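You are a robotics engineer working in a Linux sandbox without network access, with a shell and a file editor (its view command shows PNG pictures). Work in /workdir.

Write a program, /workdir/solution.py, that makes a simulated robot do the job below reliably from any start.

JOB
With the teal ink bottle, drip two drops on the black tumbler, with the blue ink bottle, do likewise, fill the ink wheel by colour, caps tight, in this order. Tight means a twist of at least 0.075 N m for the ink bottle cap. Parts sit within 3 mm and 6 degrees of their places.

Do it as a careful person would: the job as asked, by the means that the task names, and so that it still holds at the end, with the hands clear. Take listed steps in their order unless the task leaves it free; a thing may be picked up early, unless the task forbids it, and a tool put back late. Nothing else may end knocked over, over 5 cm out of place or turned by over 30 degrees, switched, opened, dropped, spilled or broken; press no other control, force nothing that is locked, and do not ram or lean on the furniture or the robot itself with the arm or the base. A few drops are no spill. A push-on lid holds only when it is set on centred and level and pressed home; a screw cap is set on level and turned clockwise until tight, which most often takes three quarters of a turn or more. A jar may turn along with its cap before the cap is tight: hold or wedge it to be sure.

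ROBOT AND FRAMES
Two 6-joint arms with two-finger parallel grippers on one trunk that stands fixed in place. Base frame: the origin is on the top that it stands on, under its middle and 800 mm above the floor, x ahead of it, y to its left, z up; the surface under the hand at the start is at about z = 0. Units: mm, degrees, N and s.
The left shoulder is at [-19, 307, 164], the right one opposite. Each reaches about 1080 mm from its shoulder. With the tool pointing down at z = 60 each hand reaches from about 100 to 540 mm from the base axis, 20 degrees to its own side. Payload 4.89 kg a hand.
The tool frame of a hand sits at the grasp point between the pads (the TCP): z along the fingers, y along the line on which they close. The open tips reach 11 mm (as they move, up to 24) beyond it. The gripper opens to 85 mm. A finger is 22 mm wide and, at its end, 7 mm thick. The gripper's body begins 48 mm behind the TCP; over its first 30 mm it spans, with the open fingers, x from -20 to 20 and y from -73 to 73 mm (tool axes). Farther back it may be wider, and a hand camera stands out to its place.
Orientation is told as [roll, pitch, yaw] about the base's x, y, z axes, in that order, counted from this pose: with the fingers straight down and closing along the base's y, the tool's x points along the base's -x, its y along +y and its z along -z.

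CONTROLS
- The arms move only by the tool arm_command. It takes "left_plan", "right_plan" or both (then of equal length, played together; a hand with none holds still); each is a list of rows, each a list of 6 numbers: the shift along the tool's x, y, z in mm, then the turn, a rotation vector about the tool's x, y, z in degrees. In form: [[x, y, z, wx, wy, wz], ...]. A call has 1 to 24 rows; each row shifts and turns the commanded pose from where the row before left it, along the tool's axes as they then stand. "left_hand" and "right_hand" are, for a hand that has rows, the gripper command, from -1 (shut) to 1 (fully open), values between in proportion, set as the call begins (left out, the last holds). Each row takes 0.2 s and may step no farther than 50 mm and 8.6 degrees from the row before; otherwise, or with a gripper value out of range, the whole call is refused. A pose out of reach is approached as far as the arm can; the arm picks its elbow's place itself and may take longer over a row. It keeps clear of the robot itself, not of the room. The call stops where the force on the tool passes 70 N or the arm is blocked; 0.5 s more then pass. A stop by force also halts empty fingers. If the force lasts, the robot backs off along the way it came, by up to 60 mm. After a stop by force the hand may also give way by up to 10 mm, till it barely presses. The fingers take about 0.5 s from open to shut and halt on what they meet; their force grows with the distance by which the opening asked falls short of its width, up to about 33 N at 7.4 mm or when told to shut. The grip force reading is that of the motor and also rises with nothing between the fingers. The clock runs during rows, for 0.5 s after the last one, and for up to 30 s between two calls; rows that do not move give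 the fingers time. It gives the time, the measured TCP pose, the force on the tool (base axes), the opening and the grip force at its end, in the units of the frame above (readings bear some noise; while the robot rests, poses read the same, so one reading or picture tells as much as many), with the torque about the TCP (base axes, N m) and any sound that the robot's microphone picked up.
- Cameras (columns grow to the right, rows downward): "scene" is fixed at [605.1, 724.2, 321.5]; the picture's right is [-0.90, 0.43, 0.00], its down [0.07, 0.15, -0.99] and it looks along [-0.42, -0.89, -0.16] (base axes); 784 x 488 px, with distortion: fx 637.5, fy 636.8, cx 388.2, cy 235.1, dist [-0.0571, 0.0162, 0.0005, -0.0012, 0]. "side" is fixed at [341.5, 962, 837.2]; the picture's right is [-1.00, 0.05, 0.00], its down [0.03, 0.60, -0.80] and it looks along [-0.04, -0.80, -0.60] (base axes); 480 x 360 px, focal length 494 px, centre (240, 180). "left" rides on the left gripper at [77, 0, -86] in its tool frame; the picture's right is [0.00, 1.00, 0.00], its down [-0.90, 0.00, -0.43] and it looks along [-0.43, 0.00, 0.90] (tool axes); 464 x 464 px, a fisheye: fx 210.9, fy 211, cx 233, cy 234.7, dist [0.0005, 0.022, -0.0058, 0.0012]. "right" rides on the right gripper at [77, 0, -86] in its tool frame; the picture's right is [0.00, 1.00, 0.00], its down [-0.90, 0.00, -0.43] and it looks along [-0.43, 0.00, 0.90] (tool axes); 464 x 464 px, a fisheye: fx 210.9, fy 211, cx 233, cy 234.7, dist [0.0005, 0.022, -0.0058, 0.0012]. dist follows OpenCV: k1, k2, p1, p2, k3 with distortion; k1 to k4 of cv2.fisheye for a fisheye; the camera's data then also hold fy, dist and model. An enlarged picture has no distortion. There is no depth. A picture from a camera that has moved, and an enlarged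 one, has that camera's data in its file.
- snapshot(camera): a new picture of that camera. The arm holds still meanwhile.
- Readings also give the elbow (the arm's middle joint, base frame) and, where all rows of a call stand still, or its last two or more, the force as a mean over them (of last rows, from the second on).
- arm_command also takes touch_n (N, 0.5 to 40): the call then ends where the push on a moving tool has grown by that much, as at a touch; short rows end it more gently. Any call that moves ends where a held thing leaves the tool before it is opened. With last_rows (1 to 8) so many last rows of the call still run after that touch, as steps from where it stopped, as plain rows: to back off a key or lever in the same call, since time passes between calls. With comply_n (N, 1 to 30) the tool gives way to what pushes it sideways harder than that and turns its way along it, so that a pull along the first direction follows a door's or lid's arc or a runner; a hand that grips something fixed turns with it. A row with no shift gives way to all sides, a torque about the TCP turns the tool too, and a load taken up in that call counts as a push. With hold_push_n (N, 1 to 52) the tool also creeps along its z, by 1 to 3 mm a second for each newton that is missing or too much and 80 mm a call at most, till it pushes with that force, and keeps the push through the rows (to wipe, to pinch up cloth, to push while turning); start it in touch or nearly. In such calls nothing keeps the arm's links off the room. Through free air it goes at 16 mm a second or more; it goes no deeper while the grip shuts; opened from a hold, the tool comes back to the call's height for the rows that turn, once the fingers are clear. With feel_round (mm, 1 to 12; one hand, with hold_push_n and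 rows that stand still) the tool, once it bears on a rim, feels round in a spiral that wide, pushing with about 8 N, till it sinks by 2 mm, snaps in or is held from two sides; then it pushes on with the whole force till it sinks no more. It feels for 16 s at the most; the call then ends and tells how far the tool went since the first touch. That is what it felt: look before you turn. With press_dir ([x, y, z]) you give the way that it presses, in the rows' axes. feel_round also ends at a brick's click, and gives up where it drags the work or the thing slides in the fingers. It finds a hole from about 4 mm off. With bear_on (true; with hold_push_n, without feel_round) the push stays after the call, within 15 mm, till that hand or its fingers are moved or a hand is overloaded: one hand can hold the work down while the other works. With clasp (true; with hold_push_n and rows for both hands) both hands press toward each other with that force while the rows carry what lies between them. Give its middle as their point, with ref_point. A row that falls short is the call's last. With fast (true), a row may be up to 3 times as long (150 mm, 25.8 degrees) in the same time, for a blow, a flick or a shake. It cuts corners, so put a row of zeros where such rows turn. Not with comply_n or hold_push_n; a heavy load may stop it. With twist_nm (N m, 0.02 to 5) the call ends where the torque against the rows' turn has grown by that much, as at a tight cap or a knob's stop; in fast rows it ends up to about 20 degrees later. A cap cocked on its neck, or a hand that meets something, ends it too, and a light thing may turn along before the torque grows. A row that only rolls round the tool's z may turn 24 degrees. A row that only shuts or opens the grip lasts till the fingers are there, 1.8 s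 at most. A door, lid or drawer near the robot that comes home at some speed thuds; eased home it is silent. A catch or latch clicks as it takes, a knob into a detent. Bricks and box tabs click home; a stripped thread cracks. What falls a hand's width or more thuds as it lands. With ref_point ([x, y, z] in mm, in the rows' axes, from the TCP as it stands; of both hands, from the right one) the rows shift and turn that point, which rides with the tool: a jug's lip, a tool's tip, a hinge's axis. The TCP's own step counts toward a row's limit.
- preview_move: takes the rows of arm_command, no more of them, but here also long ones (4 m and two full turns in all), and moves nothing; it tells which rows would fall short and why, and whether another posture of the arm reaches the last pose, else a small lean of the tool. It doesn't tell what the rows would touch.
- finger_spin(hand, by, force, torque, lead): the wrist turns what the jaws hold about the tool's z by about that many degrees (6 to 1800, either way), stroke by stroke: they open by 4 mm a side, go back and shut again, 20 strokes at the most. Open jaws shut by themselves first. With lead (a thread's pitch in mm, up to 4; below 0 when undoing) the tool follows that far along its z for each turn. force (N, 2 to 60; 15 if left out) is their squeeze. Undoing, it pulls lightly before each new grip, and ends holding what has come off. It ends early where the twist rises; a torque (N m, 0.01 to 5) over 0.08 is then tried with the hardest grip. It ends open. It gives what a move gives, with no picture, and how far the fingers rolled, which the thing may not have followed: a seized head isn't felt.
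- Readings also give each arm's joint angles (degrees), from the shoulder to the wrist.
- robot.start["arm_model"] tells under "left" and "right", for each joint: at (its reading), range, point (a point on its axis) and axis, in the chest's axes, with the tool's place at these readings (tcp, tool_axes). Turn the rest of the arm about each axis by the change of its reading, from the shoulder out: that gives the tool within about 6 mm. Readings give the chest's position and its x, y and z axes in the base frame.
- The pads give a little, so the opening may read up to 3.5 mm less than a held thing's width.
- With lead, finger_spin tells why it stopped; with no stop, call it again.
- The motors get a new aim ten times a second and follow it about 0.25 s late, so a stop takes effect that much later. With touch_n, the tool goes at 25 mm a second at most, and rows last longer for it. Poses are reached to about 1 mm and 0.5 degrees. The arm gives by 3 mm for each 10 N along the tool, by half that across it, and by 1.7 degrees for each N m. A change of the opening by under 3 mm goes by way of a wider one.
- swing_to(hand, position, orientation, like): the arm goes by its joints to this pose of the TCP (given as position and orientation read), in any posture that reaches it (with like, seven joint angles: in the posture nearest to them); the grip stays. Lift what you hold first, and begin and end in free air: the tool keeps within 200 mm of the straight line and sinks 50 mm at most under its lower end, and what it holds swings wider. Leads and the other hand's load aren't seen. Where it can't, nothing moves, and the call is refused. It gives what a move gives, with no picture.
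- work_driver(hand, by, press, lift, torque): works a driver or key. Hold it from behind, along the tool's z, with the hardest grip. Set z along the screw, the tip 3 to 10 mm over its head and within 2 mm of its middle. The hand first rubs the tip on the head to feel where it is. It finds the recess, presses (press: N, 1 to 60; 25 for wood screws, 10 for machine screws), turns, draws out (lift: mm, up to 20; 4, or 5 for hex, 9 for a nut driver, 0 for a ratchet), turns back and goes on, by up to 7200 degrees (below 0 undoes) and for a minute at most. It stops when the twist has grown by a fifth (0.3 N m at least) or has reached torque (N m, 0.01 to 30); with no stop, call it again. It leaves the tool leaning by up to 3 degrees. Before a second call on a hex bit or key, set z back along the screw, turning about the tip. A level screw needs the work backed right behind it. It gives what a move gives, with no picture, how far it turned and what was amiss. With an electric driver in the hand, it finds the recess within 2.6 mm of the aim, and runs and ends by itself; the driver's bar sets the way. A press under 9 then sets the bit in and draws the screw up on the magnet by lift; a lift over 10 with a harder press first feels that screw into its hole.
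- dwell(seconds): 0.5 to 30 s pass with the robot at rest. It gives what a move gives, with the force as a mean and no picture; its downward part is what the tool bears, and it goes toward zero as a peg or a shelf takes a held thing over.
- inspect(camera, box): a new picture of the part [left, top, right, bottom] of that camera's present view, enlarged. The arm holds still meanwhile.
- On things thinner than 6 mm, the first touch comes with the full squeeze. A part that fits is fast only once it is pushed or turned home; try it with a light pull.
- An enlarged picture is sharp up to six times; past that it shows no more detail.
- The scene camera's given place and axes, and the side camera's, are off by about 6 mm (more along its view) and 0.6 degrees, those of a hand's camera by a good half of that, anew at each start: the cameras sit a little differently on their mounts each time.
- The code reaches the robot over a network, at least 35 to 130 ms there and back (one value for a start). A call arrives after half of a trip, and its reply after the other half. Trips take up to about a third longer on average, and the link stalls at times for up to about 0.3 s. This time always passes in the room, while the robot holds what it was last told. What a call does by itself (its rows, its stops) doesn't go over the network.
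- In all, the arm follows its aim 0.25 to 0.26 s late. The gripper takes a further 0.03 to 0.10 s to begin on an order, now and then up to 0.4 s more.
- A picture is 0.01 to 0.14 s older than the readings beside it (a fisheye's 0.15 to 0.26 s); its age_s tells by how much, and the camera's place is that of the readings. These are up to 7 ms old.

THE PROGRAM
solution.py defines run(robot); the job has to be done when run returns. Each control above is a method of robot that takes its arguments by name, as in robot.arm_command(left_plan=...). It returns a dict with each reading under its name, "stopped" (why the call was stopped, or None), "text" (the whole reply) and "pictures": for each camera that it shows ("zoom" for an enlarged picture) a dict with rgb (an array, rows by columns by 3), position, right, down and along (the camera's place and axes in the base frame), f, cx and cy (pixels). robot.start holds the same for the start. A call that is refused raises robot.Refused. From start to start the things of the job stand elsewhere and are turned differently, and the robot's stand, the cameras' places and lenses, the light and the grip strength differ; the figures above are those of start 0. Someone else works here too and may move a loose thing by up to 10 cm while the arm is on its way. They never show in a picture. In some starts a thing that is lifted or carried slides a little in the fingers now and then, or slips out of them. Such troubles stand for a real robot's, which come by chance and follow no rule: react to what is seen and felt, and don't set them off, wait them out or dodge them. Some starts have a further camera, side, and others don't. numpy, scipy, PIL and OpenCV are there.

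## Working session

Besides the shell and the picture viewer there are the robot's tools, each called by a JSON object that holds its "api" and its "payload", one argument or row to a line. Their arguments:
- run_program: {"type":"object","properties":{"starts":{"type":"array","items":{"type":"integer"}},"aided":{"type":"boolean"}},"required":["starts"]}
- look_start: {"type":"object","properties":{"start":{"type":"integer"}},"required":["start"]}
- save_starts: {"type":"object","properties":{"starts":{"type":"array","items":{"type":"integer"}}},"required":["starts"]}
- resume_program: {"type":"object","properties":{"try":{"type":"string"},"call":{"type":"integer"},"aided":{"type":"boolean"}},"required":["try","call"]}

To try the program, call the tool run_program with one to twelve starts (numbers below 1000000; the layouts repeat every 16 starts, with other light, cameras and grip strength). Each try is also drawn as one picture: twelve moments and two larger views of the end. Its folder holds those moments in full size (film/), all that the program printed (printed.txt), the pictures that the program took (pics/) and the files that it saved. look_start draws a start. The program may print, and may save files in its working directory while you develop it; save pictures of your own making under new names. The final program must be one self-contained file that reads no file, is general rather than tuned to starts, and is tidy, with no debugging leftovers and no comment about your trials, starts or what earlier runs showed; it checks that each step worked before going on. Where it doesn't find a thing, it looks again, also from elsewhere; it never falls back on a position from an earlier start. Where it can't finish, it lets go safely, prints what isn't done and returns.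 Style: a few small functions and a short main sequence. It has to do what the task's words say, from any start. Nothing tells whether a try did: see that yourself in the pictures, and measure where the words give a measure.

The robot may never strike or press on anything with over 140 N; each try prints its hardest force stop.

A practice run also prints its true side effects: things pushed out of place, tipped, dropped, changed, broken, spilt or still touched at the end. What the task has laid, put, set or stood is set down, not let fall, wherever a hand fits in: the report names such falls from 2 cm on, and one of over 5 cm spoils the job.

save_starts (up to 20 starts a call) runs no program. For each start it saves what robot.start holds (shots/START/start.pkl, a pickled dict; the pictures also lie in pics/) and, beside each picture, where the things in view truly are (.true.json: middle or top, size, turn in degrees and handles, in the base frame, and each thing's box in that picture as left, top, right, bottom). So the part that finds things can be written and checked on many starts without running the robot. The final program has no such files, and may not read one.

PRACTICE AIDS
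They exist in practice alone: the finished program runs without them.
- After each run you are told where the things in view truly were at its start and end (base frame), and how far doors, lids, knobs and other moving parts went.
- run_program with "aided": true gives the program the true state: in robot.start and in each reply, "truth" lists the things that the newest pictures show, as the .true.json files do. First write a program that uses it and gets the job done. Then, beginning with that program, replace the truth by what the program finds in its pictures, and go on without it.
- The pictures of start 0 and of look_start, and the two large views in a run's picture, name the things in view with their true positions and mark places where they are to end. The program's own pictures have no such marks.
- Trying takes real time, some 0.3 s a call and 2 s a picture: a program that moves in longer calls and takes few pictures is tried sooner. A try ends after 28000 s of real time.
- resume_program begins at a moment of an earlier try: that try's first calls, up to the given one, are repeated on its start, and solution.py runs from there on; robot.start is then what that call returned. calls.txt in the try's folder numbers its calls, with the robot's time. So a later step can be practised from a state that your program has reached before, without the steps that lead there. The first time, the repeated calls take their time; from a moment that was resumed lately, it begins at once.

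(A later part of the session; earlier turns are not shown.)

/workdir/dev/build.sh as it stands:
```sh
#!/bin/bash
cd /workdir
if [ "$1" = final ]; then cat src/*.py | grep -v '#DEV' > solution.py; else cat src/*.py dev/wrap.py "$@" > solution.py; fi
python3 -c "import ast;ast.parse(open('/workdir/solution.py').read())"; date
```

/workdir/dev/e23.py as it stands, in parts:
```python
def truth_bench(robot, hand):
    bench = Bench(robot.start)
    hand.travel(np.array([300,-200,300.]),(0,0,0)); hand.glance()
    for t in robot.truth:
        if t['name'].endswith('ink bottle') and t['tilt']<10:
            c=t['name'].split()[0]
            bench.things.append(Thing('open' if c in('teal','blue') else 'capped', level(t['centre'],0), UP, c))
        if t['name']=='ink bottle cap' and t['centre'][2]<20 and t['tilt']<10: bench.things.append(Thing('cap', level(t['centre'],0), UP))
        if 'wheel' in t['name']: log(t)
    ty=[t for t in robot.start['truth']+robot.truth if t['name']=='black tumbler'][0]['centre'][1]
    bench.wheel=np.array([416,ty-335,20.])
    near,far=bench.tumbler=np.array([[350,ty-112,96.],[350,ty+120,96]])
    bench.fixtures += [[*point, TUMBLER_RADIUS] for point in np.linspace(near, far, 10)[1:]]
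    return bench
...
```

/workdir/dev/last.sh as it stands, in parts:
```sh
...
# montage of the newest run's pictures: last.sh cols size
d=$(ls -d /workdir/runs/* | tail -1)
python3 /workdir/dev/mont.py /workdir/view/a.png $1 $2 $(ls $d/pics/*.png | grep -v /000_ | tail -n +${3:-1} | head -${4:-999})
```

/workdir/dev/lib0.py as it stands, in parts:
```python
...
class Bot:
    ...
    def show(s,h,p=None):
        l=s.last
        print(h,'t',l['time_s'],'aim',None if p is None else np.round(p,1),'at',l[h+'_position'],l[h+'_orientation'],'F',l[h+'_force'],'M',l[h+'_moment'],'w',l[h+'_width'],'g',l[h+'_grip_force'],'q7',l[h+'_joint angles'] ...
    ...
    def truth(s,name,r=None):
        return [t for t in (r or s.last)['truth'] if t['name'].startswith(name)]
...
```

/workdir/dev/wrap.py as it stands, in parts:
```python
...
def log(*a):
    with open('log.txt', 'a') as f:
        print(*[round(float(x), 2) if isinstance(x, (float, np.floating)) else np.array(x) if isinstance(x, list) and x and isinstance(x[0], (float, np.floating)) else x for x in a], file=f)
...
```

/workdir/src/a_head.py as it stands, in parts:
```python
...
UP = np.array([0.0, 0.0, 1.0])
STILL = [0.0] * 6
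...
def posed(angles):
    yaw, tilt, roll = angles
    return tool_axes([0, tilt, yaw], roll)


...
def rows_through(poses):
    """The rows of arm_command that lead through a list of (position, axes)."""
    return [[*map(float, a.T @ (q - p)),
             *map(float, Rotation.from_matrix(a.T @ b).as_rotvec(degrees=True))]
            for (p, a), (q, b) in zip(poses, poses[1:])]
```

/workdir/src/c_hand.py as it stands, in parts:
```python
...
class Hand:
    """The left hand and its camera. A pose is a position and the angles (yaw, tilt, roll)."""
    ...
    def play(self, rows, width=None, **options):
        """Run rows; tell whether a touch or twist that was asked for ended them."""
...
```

```bash
cd /workdir; for d in runs/023*; do echo == $d; cat $d/printed.txt | tail -5; grep -v '^  #' $d/log.txt | grep -v '^guess' | cut -c1-150 | head -70; done
```

```text
== runs/023_start32
no drop has come
a thing is not where it was
survey wheel 0.52 [ 415.32 -150.57   20.  ]
mount [   0.8    -0.39    4.99    0.51   -0.39    0.12  416.23 -149.62   19.88] 0.11 [6.9  8.07 7.94 7.3 ]
tumbler [346.11  76.41 100.  ] [354.99 311.77 100.  ]
colour [178.75 -63.75   0.  ] 0.36 [179.03 -63.2    0.  ] white 0
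colour [245. -95.   0.] 0.37 [245.91 -94.78   0.  ] red 0.84
colour [ 211.25 -150.      0.  ] 0.6 [ 210.54 -151.07    0.  ] teal 0.37
colour [ 275. -160.    0.] 0.38 [ 275.38 -161.66    0.  ] orange 0.83
colour [ 211.25 -207.5     0.  ] 0.59 [ 210.32 -208.01    0.  ] blue 2.76
colour [ 270.   -223.75    0.  ] 0.28 [ 269.98 -225.08    0.  ] green 2.1
colour [ 207.5 -267.5    0. ] 0.36 [ 205.99 -267.58    0.  ] purple 1.26
colour [ 385. -275.    0.] 0.4 [ 385.1  -276.57    0.  ] yellow 0.17
colour [ 300.   -346.25    0.  ] 0.41 [ 298.87 -346.81    0.  ] gold 1.3
colour [ 208.75 -365.      0.  ] 0.36 [ 208.77 -363.92    0.  ] pink 1.2
locate open teal 0.55 [ 211.25 -150.      0.  ] [ 211.07 -151.      0.  ] [0. 0. 1.]
locate open teal 0.58 [181.11  41.41   0.  ] [183.78  41.71   0.  ] [0. 0. 1.]
blot 0 5.2
blot 0 7.8
blot 111 9.9
blot 0 11.8
blot 68 16.4
locate open blue 0.49 [ 211.25 -207.5     0.  ] [ 209.94 -206.84    0.  ] [0. 0. 1.]
locate open blue 0.45 [221.11  31.41   0.  ] [229.09  33.93   0.  ] [0. 0. 1.]
blot 0 6.1
blot 13 8.1
blot 0 9.9
blot 31 12.5
blot 40 16.7
blot 0 20.6
TROUBLE no drop has come
survey wheel 0.58 [ 416.33 -148.52   20.  ]
colour [212.5   28.75   0.  ] 0.63 [212.95  28.69   0.  ] blue 3.62
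locate open blue 0.42 [212.5   28.75   0.  ] [211.49  28.48   0.  ] [0. 0. 1.]
locate open blue 0.48 [211.11  21.41   0.  ] [214.64  22.07   0.  ] [0. 0. 1.]
blot 528 7.8
blot 100 10.0
locate open teal 0.51 [178.75  41.25   0.  ] [179.31  42.52   0.  ] [0. 0. 1.]
wheel 0.71 [ 416.49 -149.65   19.93] [1.07 1.14 1.15 1.16 0.   1.16 1.05 1.06 1.1 ]
seat teal -0.7
locate open blue 0.57 [211.11  21.41   0.  ] [208.63  22.21   0.  ] [0. 0. 1.]
wheel 0.66 [ 416.33 -149.42   19.92] [1.05 1.14 1.15 1.16 0.   1.15 1.04 1.05 0.62]
seat blue -0.1
locate capped white 0.51 [177.5  -63.75   0.  ] [180.26 -62.54   0.  ] [0. 0. 1.]
wheel 0.61 [ 415.86 -149.26   19.89] [1.06 1.16 1.17 1.16 0.   1.16 1.07 0.5  0.56]
seat white -0.1
locate capped red 0.52 [246.25 -95.     0.  ] [246.84 -95.65   0.  ] [0. 0. 1.]
wheel 0.6 [ 416.26 -149.32   19.88] [1.04 1.16 1.16 1.12 0.   1.14 1.05 0.46 0.51]
seat red 11.29
locate capped orange 0.52 [ 275. -160.    0.] [ 276.37 -160.81    0.  ] [0. 0. 1.]
wheel 0.57 [ 415.82 -149.25   19.9 ] [1.06 1.15 1.13 0.58 0.   1.16 1.08 0.56 0.61]
seat orange 11.52
locate capped green 0.51 [ 270.  -222.5    0. ] [ 270.2 -223.6    0. ] [0. 0. 1.]
wheel 0.52 [ 416.4  -150.88   19.63] [1.05 1.13 0.56 0.49 0.   1.17 1.08 0.57 0.6 ]
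seat green -0.1
locate capped purple 0.6 [ 206.25 -266.25    0.  ] [ 207.14 -266.21    0.  ] [0. 0. 1.]
wheel 0.48 [ 416.34 -150.98   19.64] [0.52 1.13 0.6  0.48 0.   1.18 1.09 0.57 0.55]
seat purple 10.7
locate capped yellow 0.32 [ 385. -275.    0.] [ 385.86 -274.54    0.  ] [0. 0. 1.]
TROUBLE a thing is not where it was
survey wheel 0.34 [ 416.95 -149.7    20.  ]
locate capped yellow 0.57 [ 385. -275.    0.] [ 384.37 -275.02    0.  ] [0. 0. 1.]
wheel 0.41 [ 416.41 -151.41   19.56] [0.45 1.04 0.44 0.34 0.   1.12 0.46 0.47 0.46]
seat yellow 11.5
locate capped pink 0.5 [ 208.75 -366.25    0.  ] [ 208.54 -362.93    0.  ] [0. 0. 1.]
wheel 0.38 [ 416.38 -151.01   19.59] [0.44 0.42 0.45 0.38 0.   1.12 0.51 0.5  0.5 ]
seat pink -0.01
locate cap None 0.67 [ 162.5  -123.75    0.  ] [ 162.61 -124.86    0.  ] [0. 0. 1.]
wheel 0.34 [ 416.36 -150.52   19.6 ] [0.46 0.47 0.49 0.47 0.   0.58 0.44 0.41 0.46]
cap teal 10.3
cap teal 1.9
locate cap None 0.66 [ 162.5 -180.     0. ] [ 161.89 -182.85    0.  ] [0. 0. 1.]
== runs/023_start33
the fingers find no gentle hold
a thing is not where it was
the cap does not go on its neck
survey wheel 0.52 [ 423.13 -204.32   20.  ]
mount [  -3.79    3.32    0.71   -0.55    0.21    0.15  416.8  -200.6    19.91] 0.08 [8.23 8.93 8.94 8.3 ]
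tumbler [347.5   19.55  96.  ] [350.14 255.26  96.  ]
colour [ 193.75 -117.5     0.  ] 0.36 [ 192.21 -121.12    0.  ] white 0
colour [ 307.5  -138.75    0.  ] 0.48 [ 306.25 -138.2     0.  ] red 2.17
colour [ 226.25 -186.25    0.  ] 0.58 [ 226.18 -184.56    0.  ] teal 0.73
colour [ 290.  -212.5    0. ] 0.46 [ 291.5  -212.08    0.  ] orange 0.62
colour [ 212.5 -242.5    0. ] 0.64 [ 212.42 -241.96    0.  ] blue 1.84
colour [ 347.5  -313.75    0.  ] 0.42 [ 347.86 -313.17    0.  ] yellow 0.02
colour [ 236.25 -316.25    0.  ] 0.39 [ 236.5  -316.72    0.  ] purple 4.25
colour [ 163.75 -322.5     0.  ] 0.42 [ 163.52 -322.88    0.  ] pink 4.65
colour [ 422.5 -337.5    0. ] 0.44 [ 419.86 -337.96    0.  ] green 6.77
colour [ 300.  -397.5    0. ] 0.45 [ 298.87 -398.25    0.  ] gold 2.45
locate open teal 0.56 [ 226.25 -186.25    0.  ] [ 226.65 -186.07    0.  ] [0. 0. 1.]
locate open teal 0.6 [182.5  -15.45   0.  ] [187.65 -17.04   0.  ] [0. 0. 1.]
blot 0 5.8
blot 167 12.1
blot 143 16.4
locate open blue 0.58 [ 212.5 -242.5    0. ] [ 211.87 -241.74    0.  ] [0. 0. 1.]
locate open blue 0.43 [222.5  -25.45   0.  ] [223.62 -28.23   0.  ] [0. 0. 1.]
TROUBLE the fingers find no gentle hold
survey wheel 0.51 [ 416.84 -201.65   20.  ]
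locate open blue 0.64 [220.   -26.25   0.  ] [220.74 -27.09   0.  ] [0. 0. 1.]
locate open blue 0.53 [212.5  -35.45   0.  ] [216.07 -37.06   0.  ] [0. 0. 1.]
blot 0 6.2
blot 31 9.4
blot 0 12.9
blot 49 16.1
blot 39 20.0
blot 67 26.6
blot 119 33.0
locate open teal 0.49 [177.5  -13.75   0.  ] [177.34 -13.48   0.  ] [0. 0. 1.]
wheel 0.69 [ 416.48 -200.35   19.91] [1.03 1.15 1.15 1.14 0.   1.15 1.05 1.04 1.07]
seat teal 12.1
locate open blue 0.5 [212.5  -35.45   0.  ] [209.35 -32.91   0.  ] [0. 0. 1.]
wheel 0.64 [ 417.05 -200.36   19.92] [1.01 1.15 1.14 1.13 0.   1.14 1.04 1.04 0.57]
seat blue 12.2
locate capped white 0.52 [ 193.75 -117.5     0.  ] [ 192.85 -120.07    0.  ] [0. 0. 1.]
wheel 0.61 [ 416.79 -200.29   20.12] [1.01 1.15 1.15 1.14 0.   1.15 1.05 0.41 0.48]
seat white 11.7
locate capped red 0.65 [ 307.5  -138.75    0.  ] [ 305.65 -138.34    0.  ] [0. 0. 1.]
wheel 0.6 [ 416.96 -200.25   20.24] [0.97 1.13 1.13 1.1  0.   1.14 1.05 0.4  0.46]
seat red 12.09
locate capped orange 0.57 [ 290.  -212.5    0. ] [ 290.76 -212.19    0.  ] [0. 0. 1.]
wheel 0.56 [ 416.95 -200.16   20.12] [1.01 1.14 1.13 0.54 0.   1.16 1.06 0.44 0.55]
seat orange 16.13
locate capped yellow 0.36 [ 347.5  -313.75    0.  ] [ 347.69 -312.61    0.  ] [0. 0. 1.]
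TROUBLE a thing is not where it was
survey wheel 0.38 [ 417.22 -201.54   20.  ]
locate capped yellow 0.54 [ 347.5  -313.75    0.  ] [ 347.57 -312.86    0.  ] [0. 0. 1.]
wheel 0.5 [ 416.91 -200.56   20.06] [1.   1.1  0.52 0.34 0.   1.11 1.02 0.46 0.42]
seat yellow 11.9
locate capped purple 0.53 [ 236.25 -316.25    0.  ] [ 237.46 -315.58    0.  ] [0. 0. 1.]
wheel 0.47 [ 417.   -200.58   20.01] [0.97 0.57 0.51 0.35 0.   1.12 1.03 0.45 0.39]
seat purple 0.2
locate capped pink 0.48 [ 163.75 -322.5     0.  ] [ 163.19 -321.98    0.  ] [0. 0. 1.]
wheel 0.42 [ 417.01 -200.54   20.03] [0.97 0.58 0.52 0.3  0.   1.11 0.49 0.41 0.4 ]
seat pink 0.1
locate capped green 0.47 [ 422.5 -337.5    0. ] [ 419.27 -337.06    0.  ] [0. 0. 1.]
wheel 0.37 [ 417.11 -200.63   20.1 ] [0.97 0.54 0.56 0.41 0.   0.57 0.42 0.33 0.36]
seat green 11.51
locate cap None 0.69 [ 175.   -163.75    0.  ] [ 175.33 -165.01    0.  ] [0. 0. 1.]
wheel 0.32 [ 416.76 -200.82   19.85] [0.36 0.51 0.53 0.41 0.   0.59 0.43 0.34 0.28]
cap teal 15.97
cap teal 15.97
TROUBLE the cap does not go on its neck
== runs/023_start35
no drop has come
the pink bottle is not in sight
the pink bottle is not in sight
survey wheel 0.53 [ 416.22 -200.78   20.  ]
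mount [  -0.06    0.68    0.4     0.23    0.08   -0.02  416.6  -200.23   20.  ] 0.1 [8.23 8.74 8.76 8.23]
tumbler [346.1   19.06  96.  ] [350.05 257.46  96.  ]
colour [ 185.   -103.75    0.  ] 0.34 [ 182.44 -104.11    0.  ] white 0
colour [ 283.75 -148.75    0.  ] 0.38 [ 284.64 -147.95    0.  ] red 0.9
colour [ 211.25 -202.5     0.  ] 0.58 [ 211.33 -202.35    0.  ] teal 0.61
colour [ 228.75 -267.5     0.  ] 0.62 [ 228.84 -267.42    0.  ] blue 0.11
colour [ 303.75 -271.25    0.  ] 0.41 [ 303.04 -271.5     0.  ] yellow 0.33
colour [ 202.5 -320.     0. ] 0.4 [ 201.36 -319.64    0.  ] purple 0.63
colour [ 381.25 -323.75    0.  ] 0.38 [ 380.71 -324.03    0.  ] orange 1.81
colour [ 257.5 -327.5    0. ] 0.28 [ 255.84 -327.98    0.  ] green 2.49
colour [ 187.5  -388.75    0.  ] 0.34 [ 186.08 -388.86    0.  ] white 0
colour [ 300.  -397.5    0. ] 0.42 [ 299.39 -398.33    0.  ] gold 2.11
locate open teal 0.55 [ 211.25 -202.5     0.  ] [ 211.17 -202.32    0.  ] [0. 0. 1.]
locate open teal 0.56 [181.1  -15.94   0.  ] [183.69 -13.05   0.  ] [0. 0. 1.]
blot 0 6.8
blot 0 9.0
blot 71 11.7
blot 0 11.9
blot 55 14.2
blot 91 19.0
locate open blue 0.52 [ 228.75 -267.5     0.  ] [ 229.47 -267.07    0.  ] [0. 0. 1.]
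locate open blue 0.47 [221.1  -25.94   0.  ] [225.11 -28.5    0.  ] [0. 0. 1.]
blot 0 6.4
blot 24 9.2
blot 0 11.3
blot 48 13.7
blot 37 18.4
blot 35 23.8
TROUBLE no drop has come
survey wheel 0.53 [ 416.97 -199.34   20.  ]
locate open blue 0.51 [217.5 -22.5   0. ] [219.24 -23.01   0.  ] [0. 0. 1.]
locate open blue 0.52 [211.1  -35.94   0.  ] [216.52 -38.38   0.  ] [0. 0. 1.]
blot 198 7.3
blot 0 9.0
blot 63 11.4
TROUBLE the pink bottle is not in sight
survey wheel 0.53 [ 416.34 -201.24   20.  ]
TROUBLE the pink bottle is not in sight
== runs/023_start44
a thing is not where it was
a thing has slipped in the fingers
survey wheel 0.53 [ 416.05 -203.65   20.  ]
mount [  -2.87   -1.6    -0.24   -0.05   -0.34    0.1   416.42 -199.88   20.  ] 0.07 [8.33 8.87 8.92 8.39]
tumbler [347.46  20.28  96.  ] [347.83 258.2   96.  ]
colour [ 300.  -142.5    0. ] 0.39 [ 296.85 -141.72    0.  ] red 0.36
colour [ 232.5 -142.5    0. ] 0.33 [ 233.61 -142.08    0.  ] white 0
colour [ 275.   -198.75    0.  ] 0.43 [ 274.68 -196.84    0.  ] orange 0.57
colour [ 215.   -201.25    0.  ] 0.61 [ 214.68 -200.19    0.  ] teal 0.42
colour [ 206.25 -253.75    0.  ] 0.61 [ 205.82 -254.38    0.  ] blue 2.15
colour [ 290. -265.    0.] 0.32 [ 290.58 -265.56    0.  ] green 0.26
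colour [ 207.5  -316.25    0.  ] 0.41 [ 207.5  -316.28    0.  ] purple 0.24
colour [ 345.   -323.75    0.  ] 0.37 [ 344.95 -322.67    0.  ] yellow 0.78
colour [ 194.97 -410.41   14.2 ] 0.46 [ 195.48 -406.52   14.2 ] pink 2.77
locate open teal 0.51 [ 215.   -201.25    0.  ] [ 215.05 -200.97    0.  ] [0. 0. 1.]
locate open teal 0.61 [182.46 -14.72   0.  ] [184.46 -14.79   0.  ] [0. 0. 1.]
blot 0 7.1
blot 193 10.1
blot 0 13.2
blot 165 15.8
locate open blue 0.51 [ 206.25 -253.75    0.  ] [ 206.54 -253.76    0.  ] [0. 0. 1.]
locate open blue 0.43 [222.46 -24.72   0.  ] [225.87 -24.06   0.  ] [0. 0. 1.]
blot 0 7.5
blot 91 10.3
blot 0 13.4
blot 107 15.7
locate open teal 0.45 [182.46 -14.72   0.  ] [180.52 -14.04   0.  ] [0. 0. 1.]
wheel 0.7 [ 415.86 -199.9    20.02] [1.08 1.17 1.16 1.16 0.   1.16 1.06 1.08 1.11]
seat teal 5.0
locate open blue 0.59 [222.46 -24.72   0.  ] [220.07 -23.9    0.  ] [0. 0. 1.]
wheel 0.63 [ 416.61 -200.32   20.02] [1.06 1.17 1.16 1.16 0.   1.17 1.06 1.07 0.59]
seat blue 0.3
locate capped red 0.61 [ 300.  -142.5    0. ] [ 298.02 -141.87    0.  ] [0. 0. 1.]
wheel 0.61 [ 416.54 -200.34   19.96] [1.05 1.15 1.16 1.15 0.   1.17 1.07 0.49 0.53]
seat red -0.2
locate capped white 0.48 [ 232.5 -142.5    0. ] [ 233.55 -141.88    0.  ] [0. 0. 1.]
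wheel 0.56 [ 416.09 -199.98   19.98] [1.05 1.16 1.15 0.61 0.   1.17 1.06 0.47 0.52]
seat white 10.7
locate capped orange 0.58 [ 275.   -198.75    0.  ] [ 275.48 -197.96    0.  ] [0. 0. 1.]
wheel 0.57 [ 416.26 -200.11   20.07] [1.07 1.16 1.17 0.54 0.   1.18 1.09 0.54 0.56]
seat orange 11.0
locate capped green 0.46 [ 290. -265.    0.] [ 291.6  -263.94    0.  ] [0. 0. 1.]
wheel 0.52 [ 416.23 -199.89   20.39] [1.07 1.15 0.6  0.45 0.   1.18 1.09 0.57 0.57]
seat green 10.7
locate capped purple 0.59 [ 207.5  -316.25    0.  ] [ 207.84 -314.78    0.  ] [0. 0. 1.]
wheel 0.49 [ 416.45 -199.79   19.89] [0.45 1.13 0.68 0.45 0.   1.18 1.08 0.6  0.56]
seat purple 10.28
locate capped yellow 0.38 [ 345.   -323.75    0.  ] [ 345.76 -323.26    0.  ] [0. 0. 1.]
TROUBLE a thing is not where it was
survey wheel 0.33 [ 417.35 -197.81   20.  ]
locate capped yellow 0.53 [ 345.   -323.75    0.  ] [ 344.66 -323.86    0.  ] [0. 0. 1.]
wheel 0.41 [ 416.78 -200.2    19.96] [0.48 1.08 0.54 0.35 0.   1.12 0.49 0.47 0.39]
seat yellow 10.4
locate capped pink 0.48 [ 194.88 -410.35   14.2 ] [ 195.56 -406.09   14.2 ] [ 1.   -0.07 -0.  ]
locate capped pink 0.58 [265.35 -36.69  14.2 ] [266.24 -36.82  14.2 ] [-0.94  0.34  0.  ]
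locate capped pink 0.61 [232.46 -24.72   0.  ] [235.93 -26.29   0.  ] [0. 0. 1.]
TROUBLE a thing has slipped in the fingers
survey wheel 0.3 [ 417.69 -197.91   20.  ]
colour [230.84 -36.51  14.2 ] 0.59 [229.05 -36.47  14.2 ] pink 6.28
locate capped pink 0.61 [230.84 -36.51  14.2 ] [229.25 -36.22  14.2 ] [-0.22 -0.97 -0.  ]
locate capped pink 0.63 [265.35 -36.69  14.2 ] [266.91 -36.23  14.2 ] [-0.94  0.34  0.  ]
locate capped pink 0.56 [232.46 -24.72   0.  ] [234.1  -25.65   0.  ] [0. 0. 1.]
wheel 0.39 [ 416.46 -199.95   19.96] [0.42 0.53 0.54 0.43 0.   1.16 0.44 0.43 0.35]
seat pink -0.1
locate cap None 0.63 [ 166.25 -171.25    0.  ] [ 167.32 -172.58    0.  ] [0. 0. 1.]
wheel 0.35 [ 416.62 -199.95   19.98] [0.4  0.49 0.54 0.42 0.   0.61 0.46 0.39 0.36]
cap teal 10.2
cap teal 2.3
locate cap None 0.7 [ 157.5  -228.75    0.  ] [ 157.51 -228.71    0.  ] [0. 0. 1.]
wheel 0.33 [ 416.78 -199.42   20.01] [0.41 0.48 0.43 0.33 0.   0.55 0.4  0.43 0.4 ]
cap blue 15.8
cap blue 2.5
```

```bash
cd /workdir && cat > dev/show.py <<'E'
import sys,json,re,glob
# show.py run from to [name regex]: log lines with truth of named things
d=glob.glob('/workdir/runs/'+sys.argv[1])[0]; a,b=int(sys.argv[2]),int(sys.argv[3]); pat=sys.argv[4] if len(sys.argv)>4 else None
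T={}
try: T=dict(json.loads(l) for l in open(d+'/truth.jsonl'))
except Exception: pass
n=0
for l in open(d+'/log.txt'):
    m=re.match(r'  #(\d+)',l)
    if m: n=int(m[1])
    if a<=n<=b and not l.startswith('guess'):
        l=re.sub(r'\s+',' ',l).replace('[ ','[').replace(' ]',']').replace('arm_c ','').replace('stopped in row','r').replace('(left hand): the','')
        l=re.sub(r' q7 \S+','',l)
        if 'STOP' in l: l=l[:l.index('STOP')+(110 if 'feel' in l else 24)]
        x=''
        if m and pat and ' t ' in l:
            p=[float(v) for v in re.search(r' t \S+ \[(.*?)\]',l)[1].split()]
            x=[(*map(int,t['centre']),int(t['yaw']),t['tilt']) for t in T.get(n,[]) if re.search(pat,t['name']) and (t['name']!='ink bottle cap' or abs(t['centre'][0]-p[0])+abs(t['centre'][1]-p[1])<16)]
        print(l.strip(),str(x).replace(' ','') if x else '')
E
grep -n -B1 -E '^(tight|cap )' runs/023_start32/log.txt | grep -oE '#[0-9]+|(tight|cap ).*' | paste - - ; grep -E '^tight' runs/023_start44/log.txt | paste -s
```

```text
#427	cap teal 10.3
#428	cap teal 1.9
#445	cap blue 10.1
#446	cap blue 2.1
#460	tight red True 105.7
#471	tight orange True 105.8
#481	tight yellow True 105.9
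#491	tight green True 105.3
#502	tight teal True 105.9
#511	tight blue True 105.9
#521	tight purple True 105.7
#532	tight pink True 106.0
#542	tight white True 105.7
tight red True 106.0	tight orange True 105.6	tight yellow True 105.8	tight green True 105.8	tight teal True 105.9	tight blue True 105.6	tight purple True 105.9	tight pink True 105.7	tight white True 105.6
```

```bash
cd /workdir && python3 dev/show.py 023_start32 424 432 'teal|cap'; python3 dev/show.py 023_start32 454 461 'red ink|cap'; python3 dev/show.py 023_start32 495 512 'teal|blue ink|cap'; echo; grep -n 'cap teal' -B4 runs/023_start33/log.txt | grep -o '#[0-9]*' | paste -s;  python3 dev/show.py 023_start33 353 368 'teal|cap'
```

```text
#424 inspect 
wheel 0.34 [416.36 -150.52 19.6] [0.46 0.47 0.49 0.47 0. 0.58 0.44 0.41 0.46] 
#425 plan=24 t 710.6 [470.6 -172.1 137.6] [0. 0.3 90.3] F [-0.1 0.7 -0.2] M -0.01 w 21.5 g 20.9 [(470,-171,55,-156,0),(471,-171,128,60,1)]
#426 plan=1 t 711.4 [470.4 -171.9 137.7] [0. 0.2 90.3] F [0.5 -0.2 -0.6] M 0.01 w 21.5 g 20.0 [(470,-171,55,-156,0),(471,-171,128,60,1)]
#427 plan=11 touch_n=3 t 713.7 [469.8 -171.2 105.1] [0. 0.3 90.3] F [-0.2 -0.5 0.8] M 0.0 w 21.5 g 21.0 STOP r 8  force on the t [(470,-171,55,-156,0),(470,-170,96,60,1)]
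cap teal 10.3 
#428 plan=2 hold_push_n=8 feel_round=3 t 718.5 [471.9 -172.3 96.7] [0.6 -0.3 90.3] F [-0.1 -0.4 0.7] M -0.01 w 20.9 g 20.7 STOP r 2 (left hand): it sank and bears again, or is held from two sides; the commanded pose is now the measur [(472,-171,55,-155,1),(472,-171,88,57,1)]
cap teal 1.9 
#429 plan=24 hold_push_n=10 t 723.9 [472.1 -172.6 94.9] [-0.8 -0.3 -139.6] F [-1.7 1. 9.4] M 0.0 w 20.9 g 21.0 [(471,-173,55,-158,2),(471,-173,86,-174,2)]
#430 plan=1 hand=27.9 t 725.4 [472. -172.6 95.] [-0.8 -0.3 -139.6] F [-0.3 0.5 0.4] M 0.0 w 28.4 g 0.1 [(471,-171,55,-158,0),(471,-171,86,-174,0)]
#431 plan=2 t 726.4 [471.6 -172.4 103.8] [-0.8 -0.3 -139.6] F [0.3 -0.3 0.4] M -0.02 w 28.4 g 0.1 [(471,-171,55,-158,0),(471,-171,86,-174,0)]
#432 plan=14 hand=35.0 t 729.8 [163.5 -177.8 133.9] [0.1 -0.1 -140.1] F [0.8 0. -0.8] M -0.01 w 35.2 g 0.0 [(471,-171,55,-158,0),(162,-183,17,-90,0)]
#454 plan=2 t 777.9 [373.8 -114.6 112.] [0.2 -0.1 90.4] F [0.6 -0.1 0.2] M -0.01 w 24.4 g 0.1 [(373,-114,55,-102,0),(373,-114,85,-102,0)]
#455 plan=2 t 778.9 [372.7 -114.4 111.9] [0.2 -0.1 90.4] F [-0.3 -0.5 -0.3] M 0.03 w 24.4 g 0.0 [(373,-114,55,-102,0),(373,-114,85,-102,0)]
#456 plan=1 hand=15.0 t 780.0 [372.8 -114.4 111.8] [0.2 -0.1 90.4] F [0.1 -0.2 0.7] M 0.0 w 15.1 g 0.0 [(373,-114,55,-102,0),(373,-114,85,-102,0)]
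#457 plan=4 touch_n=3 t 781.2 [372.1 -115.7 105.7] [0.2 -0.1 90.4] F [-0.3 0. 0.6] M 0.02 w 15.1 g 0.1 STOP r 3  force on the t [(373,-114,55,-101,0),(373,-114,85,-101,0)]
#458 plan=1 hand=0.0 t 782.2 [372.7 -114.8 106.2] [0.2 0. 90.4] F [-0.3 0.1 1.8] M 0.02 w 12.4 g 21.3 [(373,-113,55,-101,1),(372,-113,85,-101,1)]
#459 plan=4 hold_push_n=40 bear_on=True t 783.7 [373.5 -116. 105.] [-0.2 0.2 90.4] F [-1.7 2.9 36.6] M 0.0 w 12.4 g 20.8 [(373,-114,55,-100,1),(373,-114,85,-100,1)]
#460 plan=24 hold_push_n=40 twist_nm=0.13 t 785.4 [373.9 -116.9 105.7] [-0.1 0.3 88.3] F [-1.4 1.3 4.2] M 0.02 w 12.1 g 20.5 STOP r 6  torque grew by [(374,-114,55,-94,0),(374,-114,85,-94,0)]
tight red True 105.7 
#461 plan=2 hand=24.0 t 786.4 [373.8 -116.7 107.6] [-0.1 0.3 88.2] F [-0.2 0.6 0.5] M -0.01 w 25.0 g 0.0 [(374,-114,55,-94,0),(374,-114,85,-94,0)]
#495 plan=6 hand=24.0 t 828.8 [471.7 -170.3 112.1] [0.1 0.1 89.6] F [-0.2 -0.7 0.3] M 0.01 w 23.9 g 0.0 [(471,-172,55,-158,0),(445,-201,55,-82,0),(471,-172,86,-174,0)]
#496 plan=2 t 829.8 [470.6 -172.5 111.9] [0.1 0.1 89.6] F [0.1 -0.2 -0.3] M -0.02 w 23.9 g 0.1 [(471,-172,55,-158,0),(445,-201,55,-82,0),(471,-172,86,-174,0)]
#497 plan=2 t 830.8 [470. -171.3 111.9] [0. 0.1 89.6] F [0.2 0.2 -0.3] M -0.01 w 23.9 g 0.1 [(471,-172,55,-158,0),(445,-201,55,-82,0),(471,-172,86,-174,0)]
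#498 plan=1 hand=15.0 t 831.9 [470. -171.3 111.8] [0.1 0.1 89.6] F [0. 0.9 0.1] M -0.04 w 14.7 g 0.1 [(471,-172,55,-158,0),(445,-201,55,-82,0),(471,-172,86,-174,0)]
#499 plan=4 touch_n=3 t 833.1 [470.6 -171.8 106.5] [0.1 0.1 89.6] F [-0.5 -0.2 1.] M -0.01 w 15.2 g 0.1 STOP r 3  force on the t [(471,-172,55,-158,0),(445,-201,55,-82,0),(471,-172,86,-174,0)]
#500 plan=1 hand=0.0 t 834.1 [470.6 -171.8 106.6] [0. 0.1 89.6] F [-0.2 0.7 1.3] M 0.01 w 13.0 g 20.9 [(471,-172,55,-158,0),(445,-201,55,-82,0),(471,-172,86,-174,0)]
#501 plan=4 hold_push_n=40 bear_on=True t 835.5 [471.7 -172.8 106.] [-0.2 0.5 89.6] F [-2.5 3.1 37.7] M 0.01 w 13.0 g 20.8 [(471,-173,55,-158,1),(445,-201,55,-82,0),(472,-173,85,-174,1)]
#502 plan=24 hold_push_n=40 twist_nm=0.13 t 840.5 [471.9 -173.3 105.9] [-0.1 0. -38.7] F [0.4 0.9 4.3] M -0.01 w 13.0 g 21.1 STOP r 21  torque grew b [(471,-173,55,-159,1),(445,-201,55,-82,0),(472,-173,85,59,1)]
tight teal True 105.9 
#503 plan=2 hand=24.0 t 841.5 [471.3 -174.2 107.2] [-0.1 0. -38.7] F [-0.2 -0.5 0.] M -0.02 w 24.2 g 0.1 [(471,-173,55,-159,0),(445,-201,55,-82,0),(471,-173,85,58,0)]
#504 plan=5 t 843.1 [477. -201.9 200.2] [-0.1 0. -38.7] F [-0.6 -0.3 0.5] M 0.0 w 24.2 g 0.1 [(471,-173,55,-159,0),(445,-201,55,-82,0)]
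#505 inspect 
wheel 0.31 [417.3 -151.34 19.2] [0.45 0.46 0.51 0.42 0. 0.54 0.47 0.32 0.34] 
#506 plan=21 hand=24.0 t 848.3 [444.6 -201. 112.5] [-0.1 -0.1 89.9] F [0. 0.8 -0.2] M 0.0 w 24.2 g 0.0 [(471,-173,55,-159,0),(445,-201,55,-82,0),(445,-201,86,-104,0)]
#507 plan=1 hand=15.0 t 849.7 [444.5 -201.1 112.5] [-0.1 -0.1 89.9] F [0.7 0.8 0.1] M -0.01 w 14.5 g 0.0 [(471,-173,55,-159,0),(445,-201,55,-82,0),(445,-201,86,-104,0)]
#508 plan=4 touch_n=3 t 851.0 [445.2 -199.7 106.5] [-0.1 -0.1 89.9] F [-0.3 0.3 1.4] M 0.01 w 14.5 g 0.0 STOP r 3  force on the t [(471,-173,55,-159,0),(445,-201,55,-82,0),(445,-201,86,-104,0)]
#509 plan=1 hand=0.0 t 852.5 [445.1 -199.3 106.7] [-0.1 -0.1 89.9] F [0.5 0. -1.1] M 0.03 w 12.3 g 21.4 [(471,-173,55,-159,0),(445,-201,55,-82,0),(445,-200,86,-104,0)]
#510 plan=4 hold_push_n=40 bear_on=True t 853.9 [446.1 -201.2 106.2] [-0.2 0.4 89.8] F [-3.2 3.1 37.9] M -0.01 w 12.3 g 20.8 [(471,-173,55,-159,0),(446,-202,55,-81,1),(446,-202,85,-103,1)]
#511 plan=24 hold_push_n=40 twist_nm=0.13 t 859.0 [447.1 -201.8 105.9] [-0.5 -0.9 -40.8] F [-1.3 0.4 4.7] M -0.05 w 12.3 g 20.4 STOP r 21  torque grew b [(471,-173,55,-159,0),(446,-202,55,-82,1),(446,-201,85,128,1)]
tight blue True 105.9 
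#512 plan=2 hand=24.0 t 860.0 [447. -202. 107.6] [-0.5 -0.8 -40.8] F [-1.2 -0.4 0.] M -0.03 w 24.5 g 0.2 [(471,-173,55,-159,0),(446,-202,55,-82,0),(446,-202,85,128,0)]

#362	#363	#364	#365	#366
#353 inspect 
locate cap None 0.69 [175. -163.75 0.] [175.33 -165.01 0.] [0. 0. 1.] 
#354 plan=4 t 614.2 [175.6 -164.2 63.9] [0.8 0.5 -60.2] F [0.3 0. 0.3] M 0.01 w 34.8 g 0.1 [(470,-220,55,-154,0),(174,-164,17,-83,0)]
#355 plan=2 t 615.2 [174.7 -165.6 60.9] [0.8 0.5 -60.2] F [-0.4 -0.5 -0.1] M 0.0 w 34.8 g 0.1 [(470,-220,55,-154,0),(174,-164,17,-83,0)]
#356 plan=8 touch_n=5 t 617.4 [173.9 -166.7 24.] [0.8 0.5 -60.2] F [-0.3 -0.5 0.7] M 0.01 w 34.8 g 0.0 [(470,-220,55,-154,0),(174,-164,17,-83,0)]
#357 plan=1 hand=0.0 t 618.4 [173.8 -166.7 24.5] [0.7 0.5 -60.2] F [-0.2 0.4 1.5] M 0.01 w 21.9 g 33.4 [(470,-220,55,-154,0),(173,-165,17,-83,1)]
#358 plan=8 t 620.6 [175.3 -166.1 189.8] [0.8 0.5 -60.2] F [-0.5 -0.9 0.9] M -0.02 w 21.9 g 33.6 [(470,-220,55,-154,0),(174,-164,183,-83,1)]
#359 plan=8 t 622.8 [452.6 -267.9 196.] [-0.1 0.1 -59.8] F [-0.6 -0.5 -0.3] M 0.0 w 21.9 g 33.6 [(470,-220,55,-154,0),(452,-266,189,-83,1)]
#360 inspect 
wheel 0.32 [416.76 -200.82 19.85] [0.36 0.51 0.53 0.41 0. 0.59 0.43 0.34 0.28] 
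#361 plan=24 t 628.6 [470.6 -219.9 138.1] [-0.2 0.2 89.8] F [-0.2 0.1 -0.3] M 0.01 w 21.9 g 33.9 [(470,-220,55,-154,0),(471,-222,131,66,0)]
#362 plan=1 t 629.4 [470.8 -219.6 138.] [-0.1 0.2 89.7] F [-0.2 -0.1 1.3] M 0.01 w 21.9 g 33.5 [(470,-220,55,-154,0),(471,-221,131,66,0)]
#363 plan=2 t 630.4 [470.9 -219.6 134.1] [-0.1 0.2 89.7] F [-0.4 -0.4 0.] M 0.01 w 21.9 g 33.8 [(470,-220,55,-154,0),(471,-221,127,66,0)]
#364 plan=2 t 631.4 [469.9 -219.8 134.2] [-0.1 0.2 89.7] F [0.7 0.4 0.4] M -0.04 w 21.9 g 33.6 [(470,-220,55,-154,0),(470,-222,127,66,0)]
#365 plan=11 touch_n=3 t 633.4 [470.9 -220.2 108.5] [-0.1 0.2 89.7] F [0.2 0.2 0.8] M 0.02 w 21.9 g 34.0 STOP r 7  force on the t [(470,-220,55,-154,0),(471,-222,102,66,0)]
cap teal 15.97 
#366 plan=2 hold_push_n=8 feel_round=3 t 650.8 [468.7 -220.1 108.5] [-0.2 0.3 88.7] F [0.7 -0.4 7.6] M -0.02 w 21.9 g 33.9 {'the left tool went since the first touch': [-2.4, -0.2, 0.1]} [(469,-219,55,-154,1),(469,-222,101,65,0)]
cap teal 15.97 
TROUBLE the cap does not go on its neck 
#367 plan=6 t 652.6 [467.3 -219.7 214.6] [0.1 0. 89.7] F [0.6 -0.1 0.8] M 0.0 w 21.9 g 34.1 [(470,-220,55,-154,0),(467,-221,208,66,1)]
#368 plan=20 t 657.4 [182.5 -15.8 71.9] [0.1 -0.2 -19.9] F [0.8 -0.4 1.4] M -0.01 w 21.9 g 34.1 [(470,-220,55,-154,0),(181,-15,65,-43,1)]
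```

```bash
cd /workdir && cat > dev/e25.py <<'E'
def run(robot):
    hand=Hand(robot)
    C=[hand.position,hand.axes]
    def go(p,yaw,n,tag,still=1,**k):
        y0=hand.angles[0]
        poses=[tuple(C)]+[(C[0]+(p-C[0])*s,posed((y0+(yaw-y0)*s,0,0))) for s in np.arange(1,n+1)/n]
        hand.play(rows_through(poses)+[STILL]*still,**k); C[:]=poses[-1]; hand.angles[0]=yaw
        o=hand.reading['left_orientation']
        return '%s %s %s'%(tag,(hand.position-p).round(1),o[:2])
    rng=np.random.default_rng(0)
    go(np.array([400,-100,300.]),0,6,'')
    for i in range(7):
        p=np.array([rng.uniform(250,470),rng.uniform(-250,-50),200]); yaw=rng.uniform(-40,40)
        s=[go(p+40*UP,yaw,11,'fast',0),go(p,yaw,1,'down'),go(p,yaw,1,'still',0),go(p,yaw,1,'still',0),go(p-12*UP,yaw,3,'slow',touch_n=5),go(p-30*UP,yaw,4,'slow',touch_n=5),go(p-30*UP,yaw,1,'still',0)]
        log(' | '.join(s))
E
dev/build.sh dev/e25.py
```

```text
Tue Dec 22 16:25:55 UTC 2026
```

{"api": "run_program", "payload": {
  "starts": [33],
  "aided": true
}}

```text
start 33: the program ran to its end; ended at 67 s after 50 calls; force stops 0; side effects: none; picture: runs/024_start33/film.png
truly, at the start (base frame, mm): teal ink bottle middle [226.0, -184.0, 43.0], turned -64.0 degrees; black tumbler middle [350.0, 135.0, 96.0], turned 0.0 degrees; blue ink bottle middle [212.0, -242.0, 43.0], turned -76.0 degrees; red ink bottle middle [305.0, -138.0, 43.0], turned 169.0 degrees; orange ink bottle middle [290.0, -211.0, 43.0], turned -80.0 degrees; yellow ink bottle middle [347.0, -312.0, 43.0], turned -107.0 degrees; green ink bottle middle [419.0, -337.0, 43.0], turned -70.0 degrees; purple ink bottle middle [237.0, -315.0, 43.0], turned -82.0 degrees; pink ink bottle middle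 [163.0, -322.0, 43.0], turned -93.0 degrees; white ink bottle middle [192.0, -119.0, 43.0], turned -79.0 degrees; ink bottle cap middle [174.0, -164.0, 17.0], turned -83.0 degrees; ink bottle cap middle [166.0, -212.0, 17.0], turned -96.0 degrees; lid middle [535.0, -180.0, 83.0], turned -65.0 degrees; dial middle [550.0, -120.0, 48.0], turned to 0.0 degrees (shut 0.0, open 355.0); ink bottle cap middle [237.0, -315.0, 73.0], turned -82.0 degrees; ink bottle cap middle [163.0, -322.0, 73.0], turned -93.0 degrees
truly, at the end (base frame, mm): teal ink bottle middle [226.0, -184.0, 43.0], turned -64.0 degrees; black tumbler middle [350.0, 135.0, 96.0], turned 0.0 degrees; blue ink bottle middle [212.0, -242.0, 43.0], turned -76.0 degrees; red ink bottle middle [305.0, -138.0, 43.0], turned 169.0 degrees; orange ink bottle middle [290.0, -211.0, 43.0], turned -80.0 degrees; yellow ink bottle middle [347.0, -312.0, 43.0], turned -107.0 degrees; green ink bottle middle [419.0, -337.0, 43.0], turned -70.0 degrees; purple ink bottle middle [237.0, -315.0, 43.0], turned -82.0 degrees; pink ink bottle middle [163.0, -322.0, 43.0], turned -93.0 degrees; white ink bottle middle [192.0, -119.0, 43.0], turned -79.0 degrees; ink bottle cap middle [174.0, -164.0, 17.0], turned -83.0 degrees; ink bottle cap middle [166.0, -212.0, 17.0], turned -96.0 degrees; ink bottle cap middle [305.0, -138.0, 73.0], turned 169.0 degrees; ink bottle cap middle [290.0, -211.0, 73.0], turned -80.0 degrees; ink bottle cap middle [192.0, -119.0, 73.0], turned -79.0 degrees; ink bottle cap middle [347.0, -312.0, 73.0], turned -107.0 degrees
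truly, parts that move: dial turns from 0 (shut) to 355 (open) degrees: 0 at the start, 0 to 0 on the way, 0 at the end
```

```bash
cd /workdir; sed 's/  */ /g' runs/024*/log.txt; python3 dev/show.py 023_start33 345 353 | cut -c1-120
```

```text
fast [-0.1 -2.1 -0.8] [0.1, 0.2] | down [ 1.4 -1.9 0.7] [0.0, 0.2] | still [ 1.4 -1.8 0.7] [0.0, 0.1] | still [ 1.4 -1.8 0.7] [0.0, 0.1] | slow [ 0.4 -0.7 0.1] [0.0, 0.1] | slow [-0.2 -1. -0.8] [0.0, 0.2] | still [-0.3 -0.9 -0.7] [0.0, 0.1]
fast [-1.7 -0.6 -0.9] [-0.1, 0.1] | down [-0.8 0.4 0.1] [0.0, 0.1] | still [-0.8 0.4 0.2] [0.0, 0.1] | still [-0.8 0.4 0.2] [0.0, 0.1] | slow [-0.6 -0.6 -0.6] [0.0, 0.1] | slow [-0. 0.9 -0.7] [0.0, 0.1] | still [-0. 0.9 -0.6] [0.0, 0.1]
fast [ 0.3 -0.3 1.3] [-0.2, 0.2] | down [ 2.3 -0.3 0.7] [-0.2, 0.1] | still [ 2.2 -0.3 0.8] [-0.2, 0.1] | still [ 2.3 -0.3 0.8] [-0.2, 0.1] | slow [-0.7 -0.5 1.6] [-0.2, 0.1] | slow [-0.2 0.2 0.4] [-0.2, 0.1] | still [-0.3 0.2 0.4] [-0.2, 0.1]
fast [ 0.5 -0.3 1.8] [0.1, -0.1] | down [-1.3 1.3 0.9] [0.1, -0.1] | still [-1.3 1.3 1. ] [0.1, -0.1] | still [-1.3 1.3 0.9] [0.1, -0.1] | slow [ 0.4 -0.3 0.9] [0.1, -0.1] | slow [0.3 0.8 1.8] [0.1, -0.1] | still [0.2 0.8 1.9] [0.1, -0.1]
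fast [ 0.8 -0.5 0.9] [0.1, -0.2] | down [-0.3 -1.6 0.8] [0.1, -0.1] | still [-0.3 -1.6 1. ] [0.0, -0.1] | still [-0.3 -1.6 1. ] [0.0, -0.1] | slow [ 0.8 -0.8 2.4] [0.1, -0.1] | slow [ 0.8 -1.2 2.1] [0.0, -0.1] | still [ 0.8 -1.1 2.2] [0.0, -0.1]
fast [ 0.4 -0.4 1.4] [-0.3, -0.1] | down [ 0.5 -3.3 1.7] [-0.1, 0.0] | still [ 0.5 -3.3 1.8] [-0.1, -0.1] | still [ 0.5 -3.3 1.8] [-0.1, -0.1] | slow [ 0.4 -0.9 1.3] [-0.1, -0.1] | slow [-0.7 -1.1 2.5] [-0.1, -0.1] | still [-0.7 -1.1 2.6] [-0.1, -0.1]
fast [ 0.6 -1.3 2.4] [0.0, 0.2] | down [1.6 0.9 3.4] [0.0, 0.1] | still [1.5 0.9 3.5] [0.0, 0.1] | still [1.5 0.9 3.4] [0.0, 0.1] | slow [0.3 0.5 3. ] [0.0, 0.1] | slow [-0.4 -0.9 2. ] [0.0, 0.1] | still [-0.4 -0.8 2. ] [0.0, 0.1]
#345 plan=3 t 584.4 [456.2 -267.6 199.6] [0. -0.1 -59.9] F [-1. 0.2 1.] M -0.01 w 21.4 g 34.1 
#346 inspect 
wheel 0.37 [417.11 -200.63 20.1] [0.97 0.54 0.56 0.41 0. 0.57 0.42 0.33 0.36] 
#347 plan=6 t 586.5 [465.7 -180.4 123.6] [0. -0.1 -59.9] F [0.4 -0.3 1.4] M 0.02 w 21.4 g 33.2 
#348 plan=2 t 587.5 [470.8 -180.2 123.8] [0. -0.1 -59.9] F [-0.3 0. -1.2] M 0.02 w 21.4 g 34.4 
#349 plan=9 touch_n=3 t 589.4 [472.9 -179. 102.9] [0. -0.1 -59.9] F [-0.8 -0.4 -0.5] M 0.01 w 21.4 g 33.3 STOP r 6  forc
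seat green 11.51 
#350 plan=2 hold_push_n=8 feel_round=4 t 607.6 [469. -176.9 89.9] [-0.7 -0.5 -59.2] F [-3.6 -4.4 10.4] M 0.05 w 21.2 g 3
#351 plan=1 hand=28.2 t 609.1 [469.3 -177. 90.] [-0.7 -0.6 -59.2] F [-0.3 -0.6 0.5] M 0.02 w 27.9 g 0.1 
#352 plan=15 hand=35.0 t 612.7 [175.9 -160. 129.9] [0.8 0.5 -60.2] F [0.4 0.4 -0.4] M 0.01 w 34.8 g 0.1 
#353 inspect 
locate cap None 0.69 [175. -163.75 0.] [175.33 -165.01 0.] [0. 0. 1.] 
```

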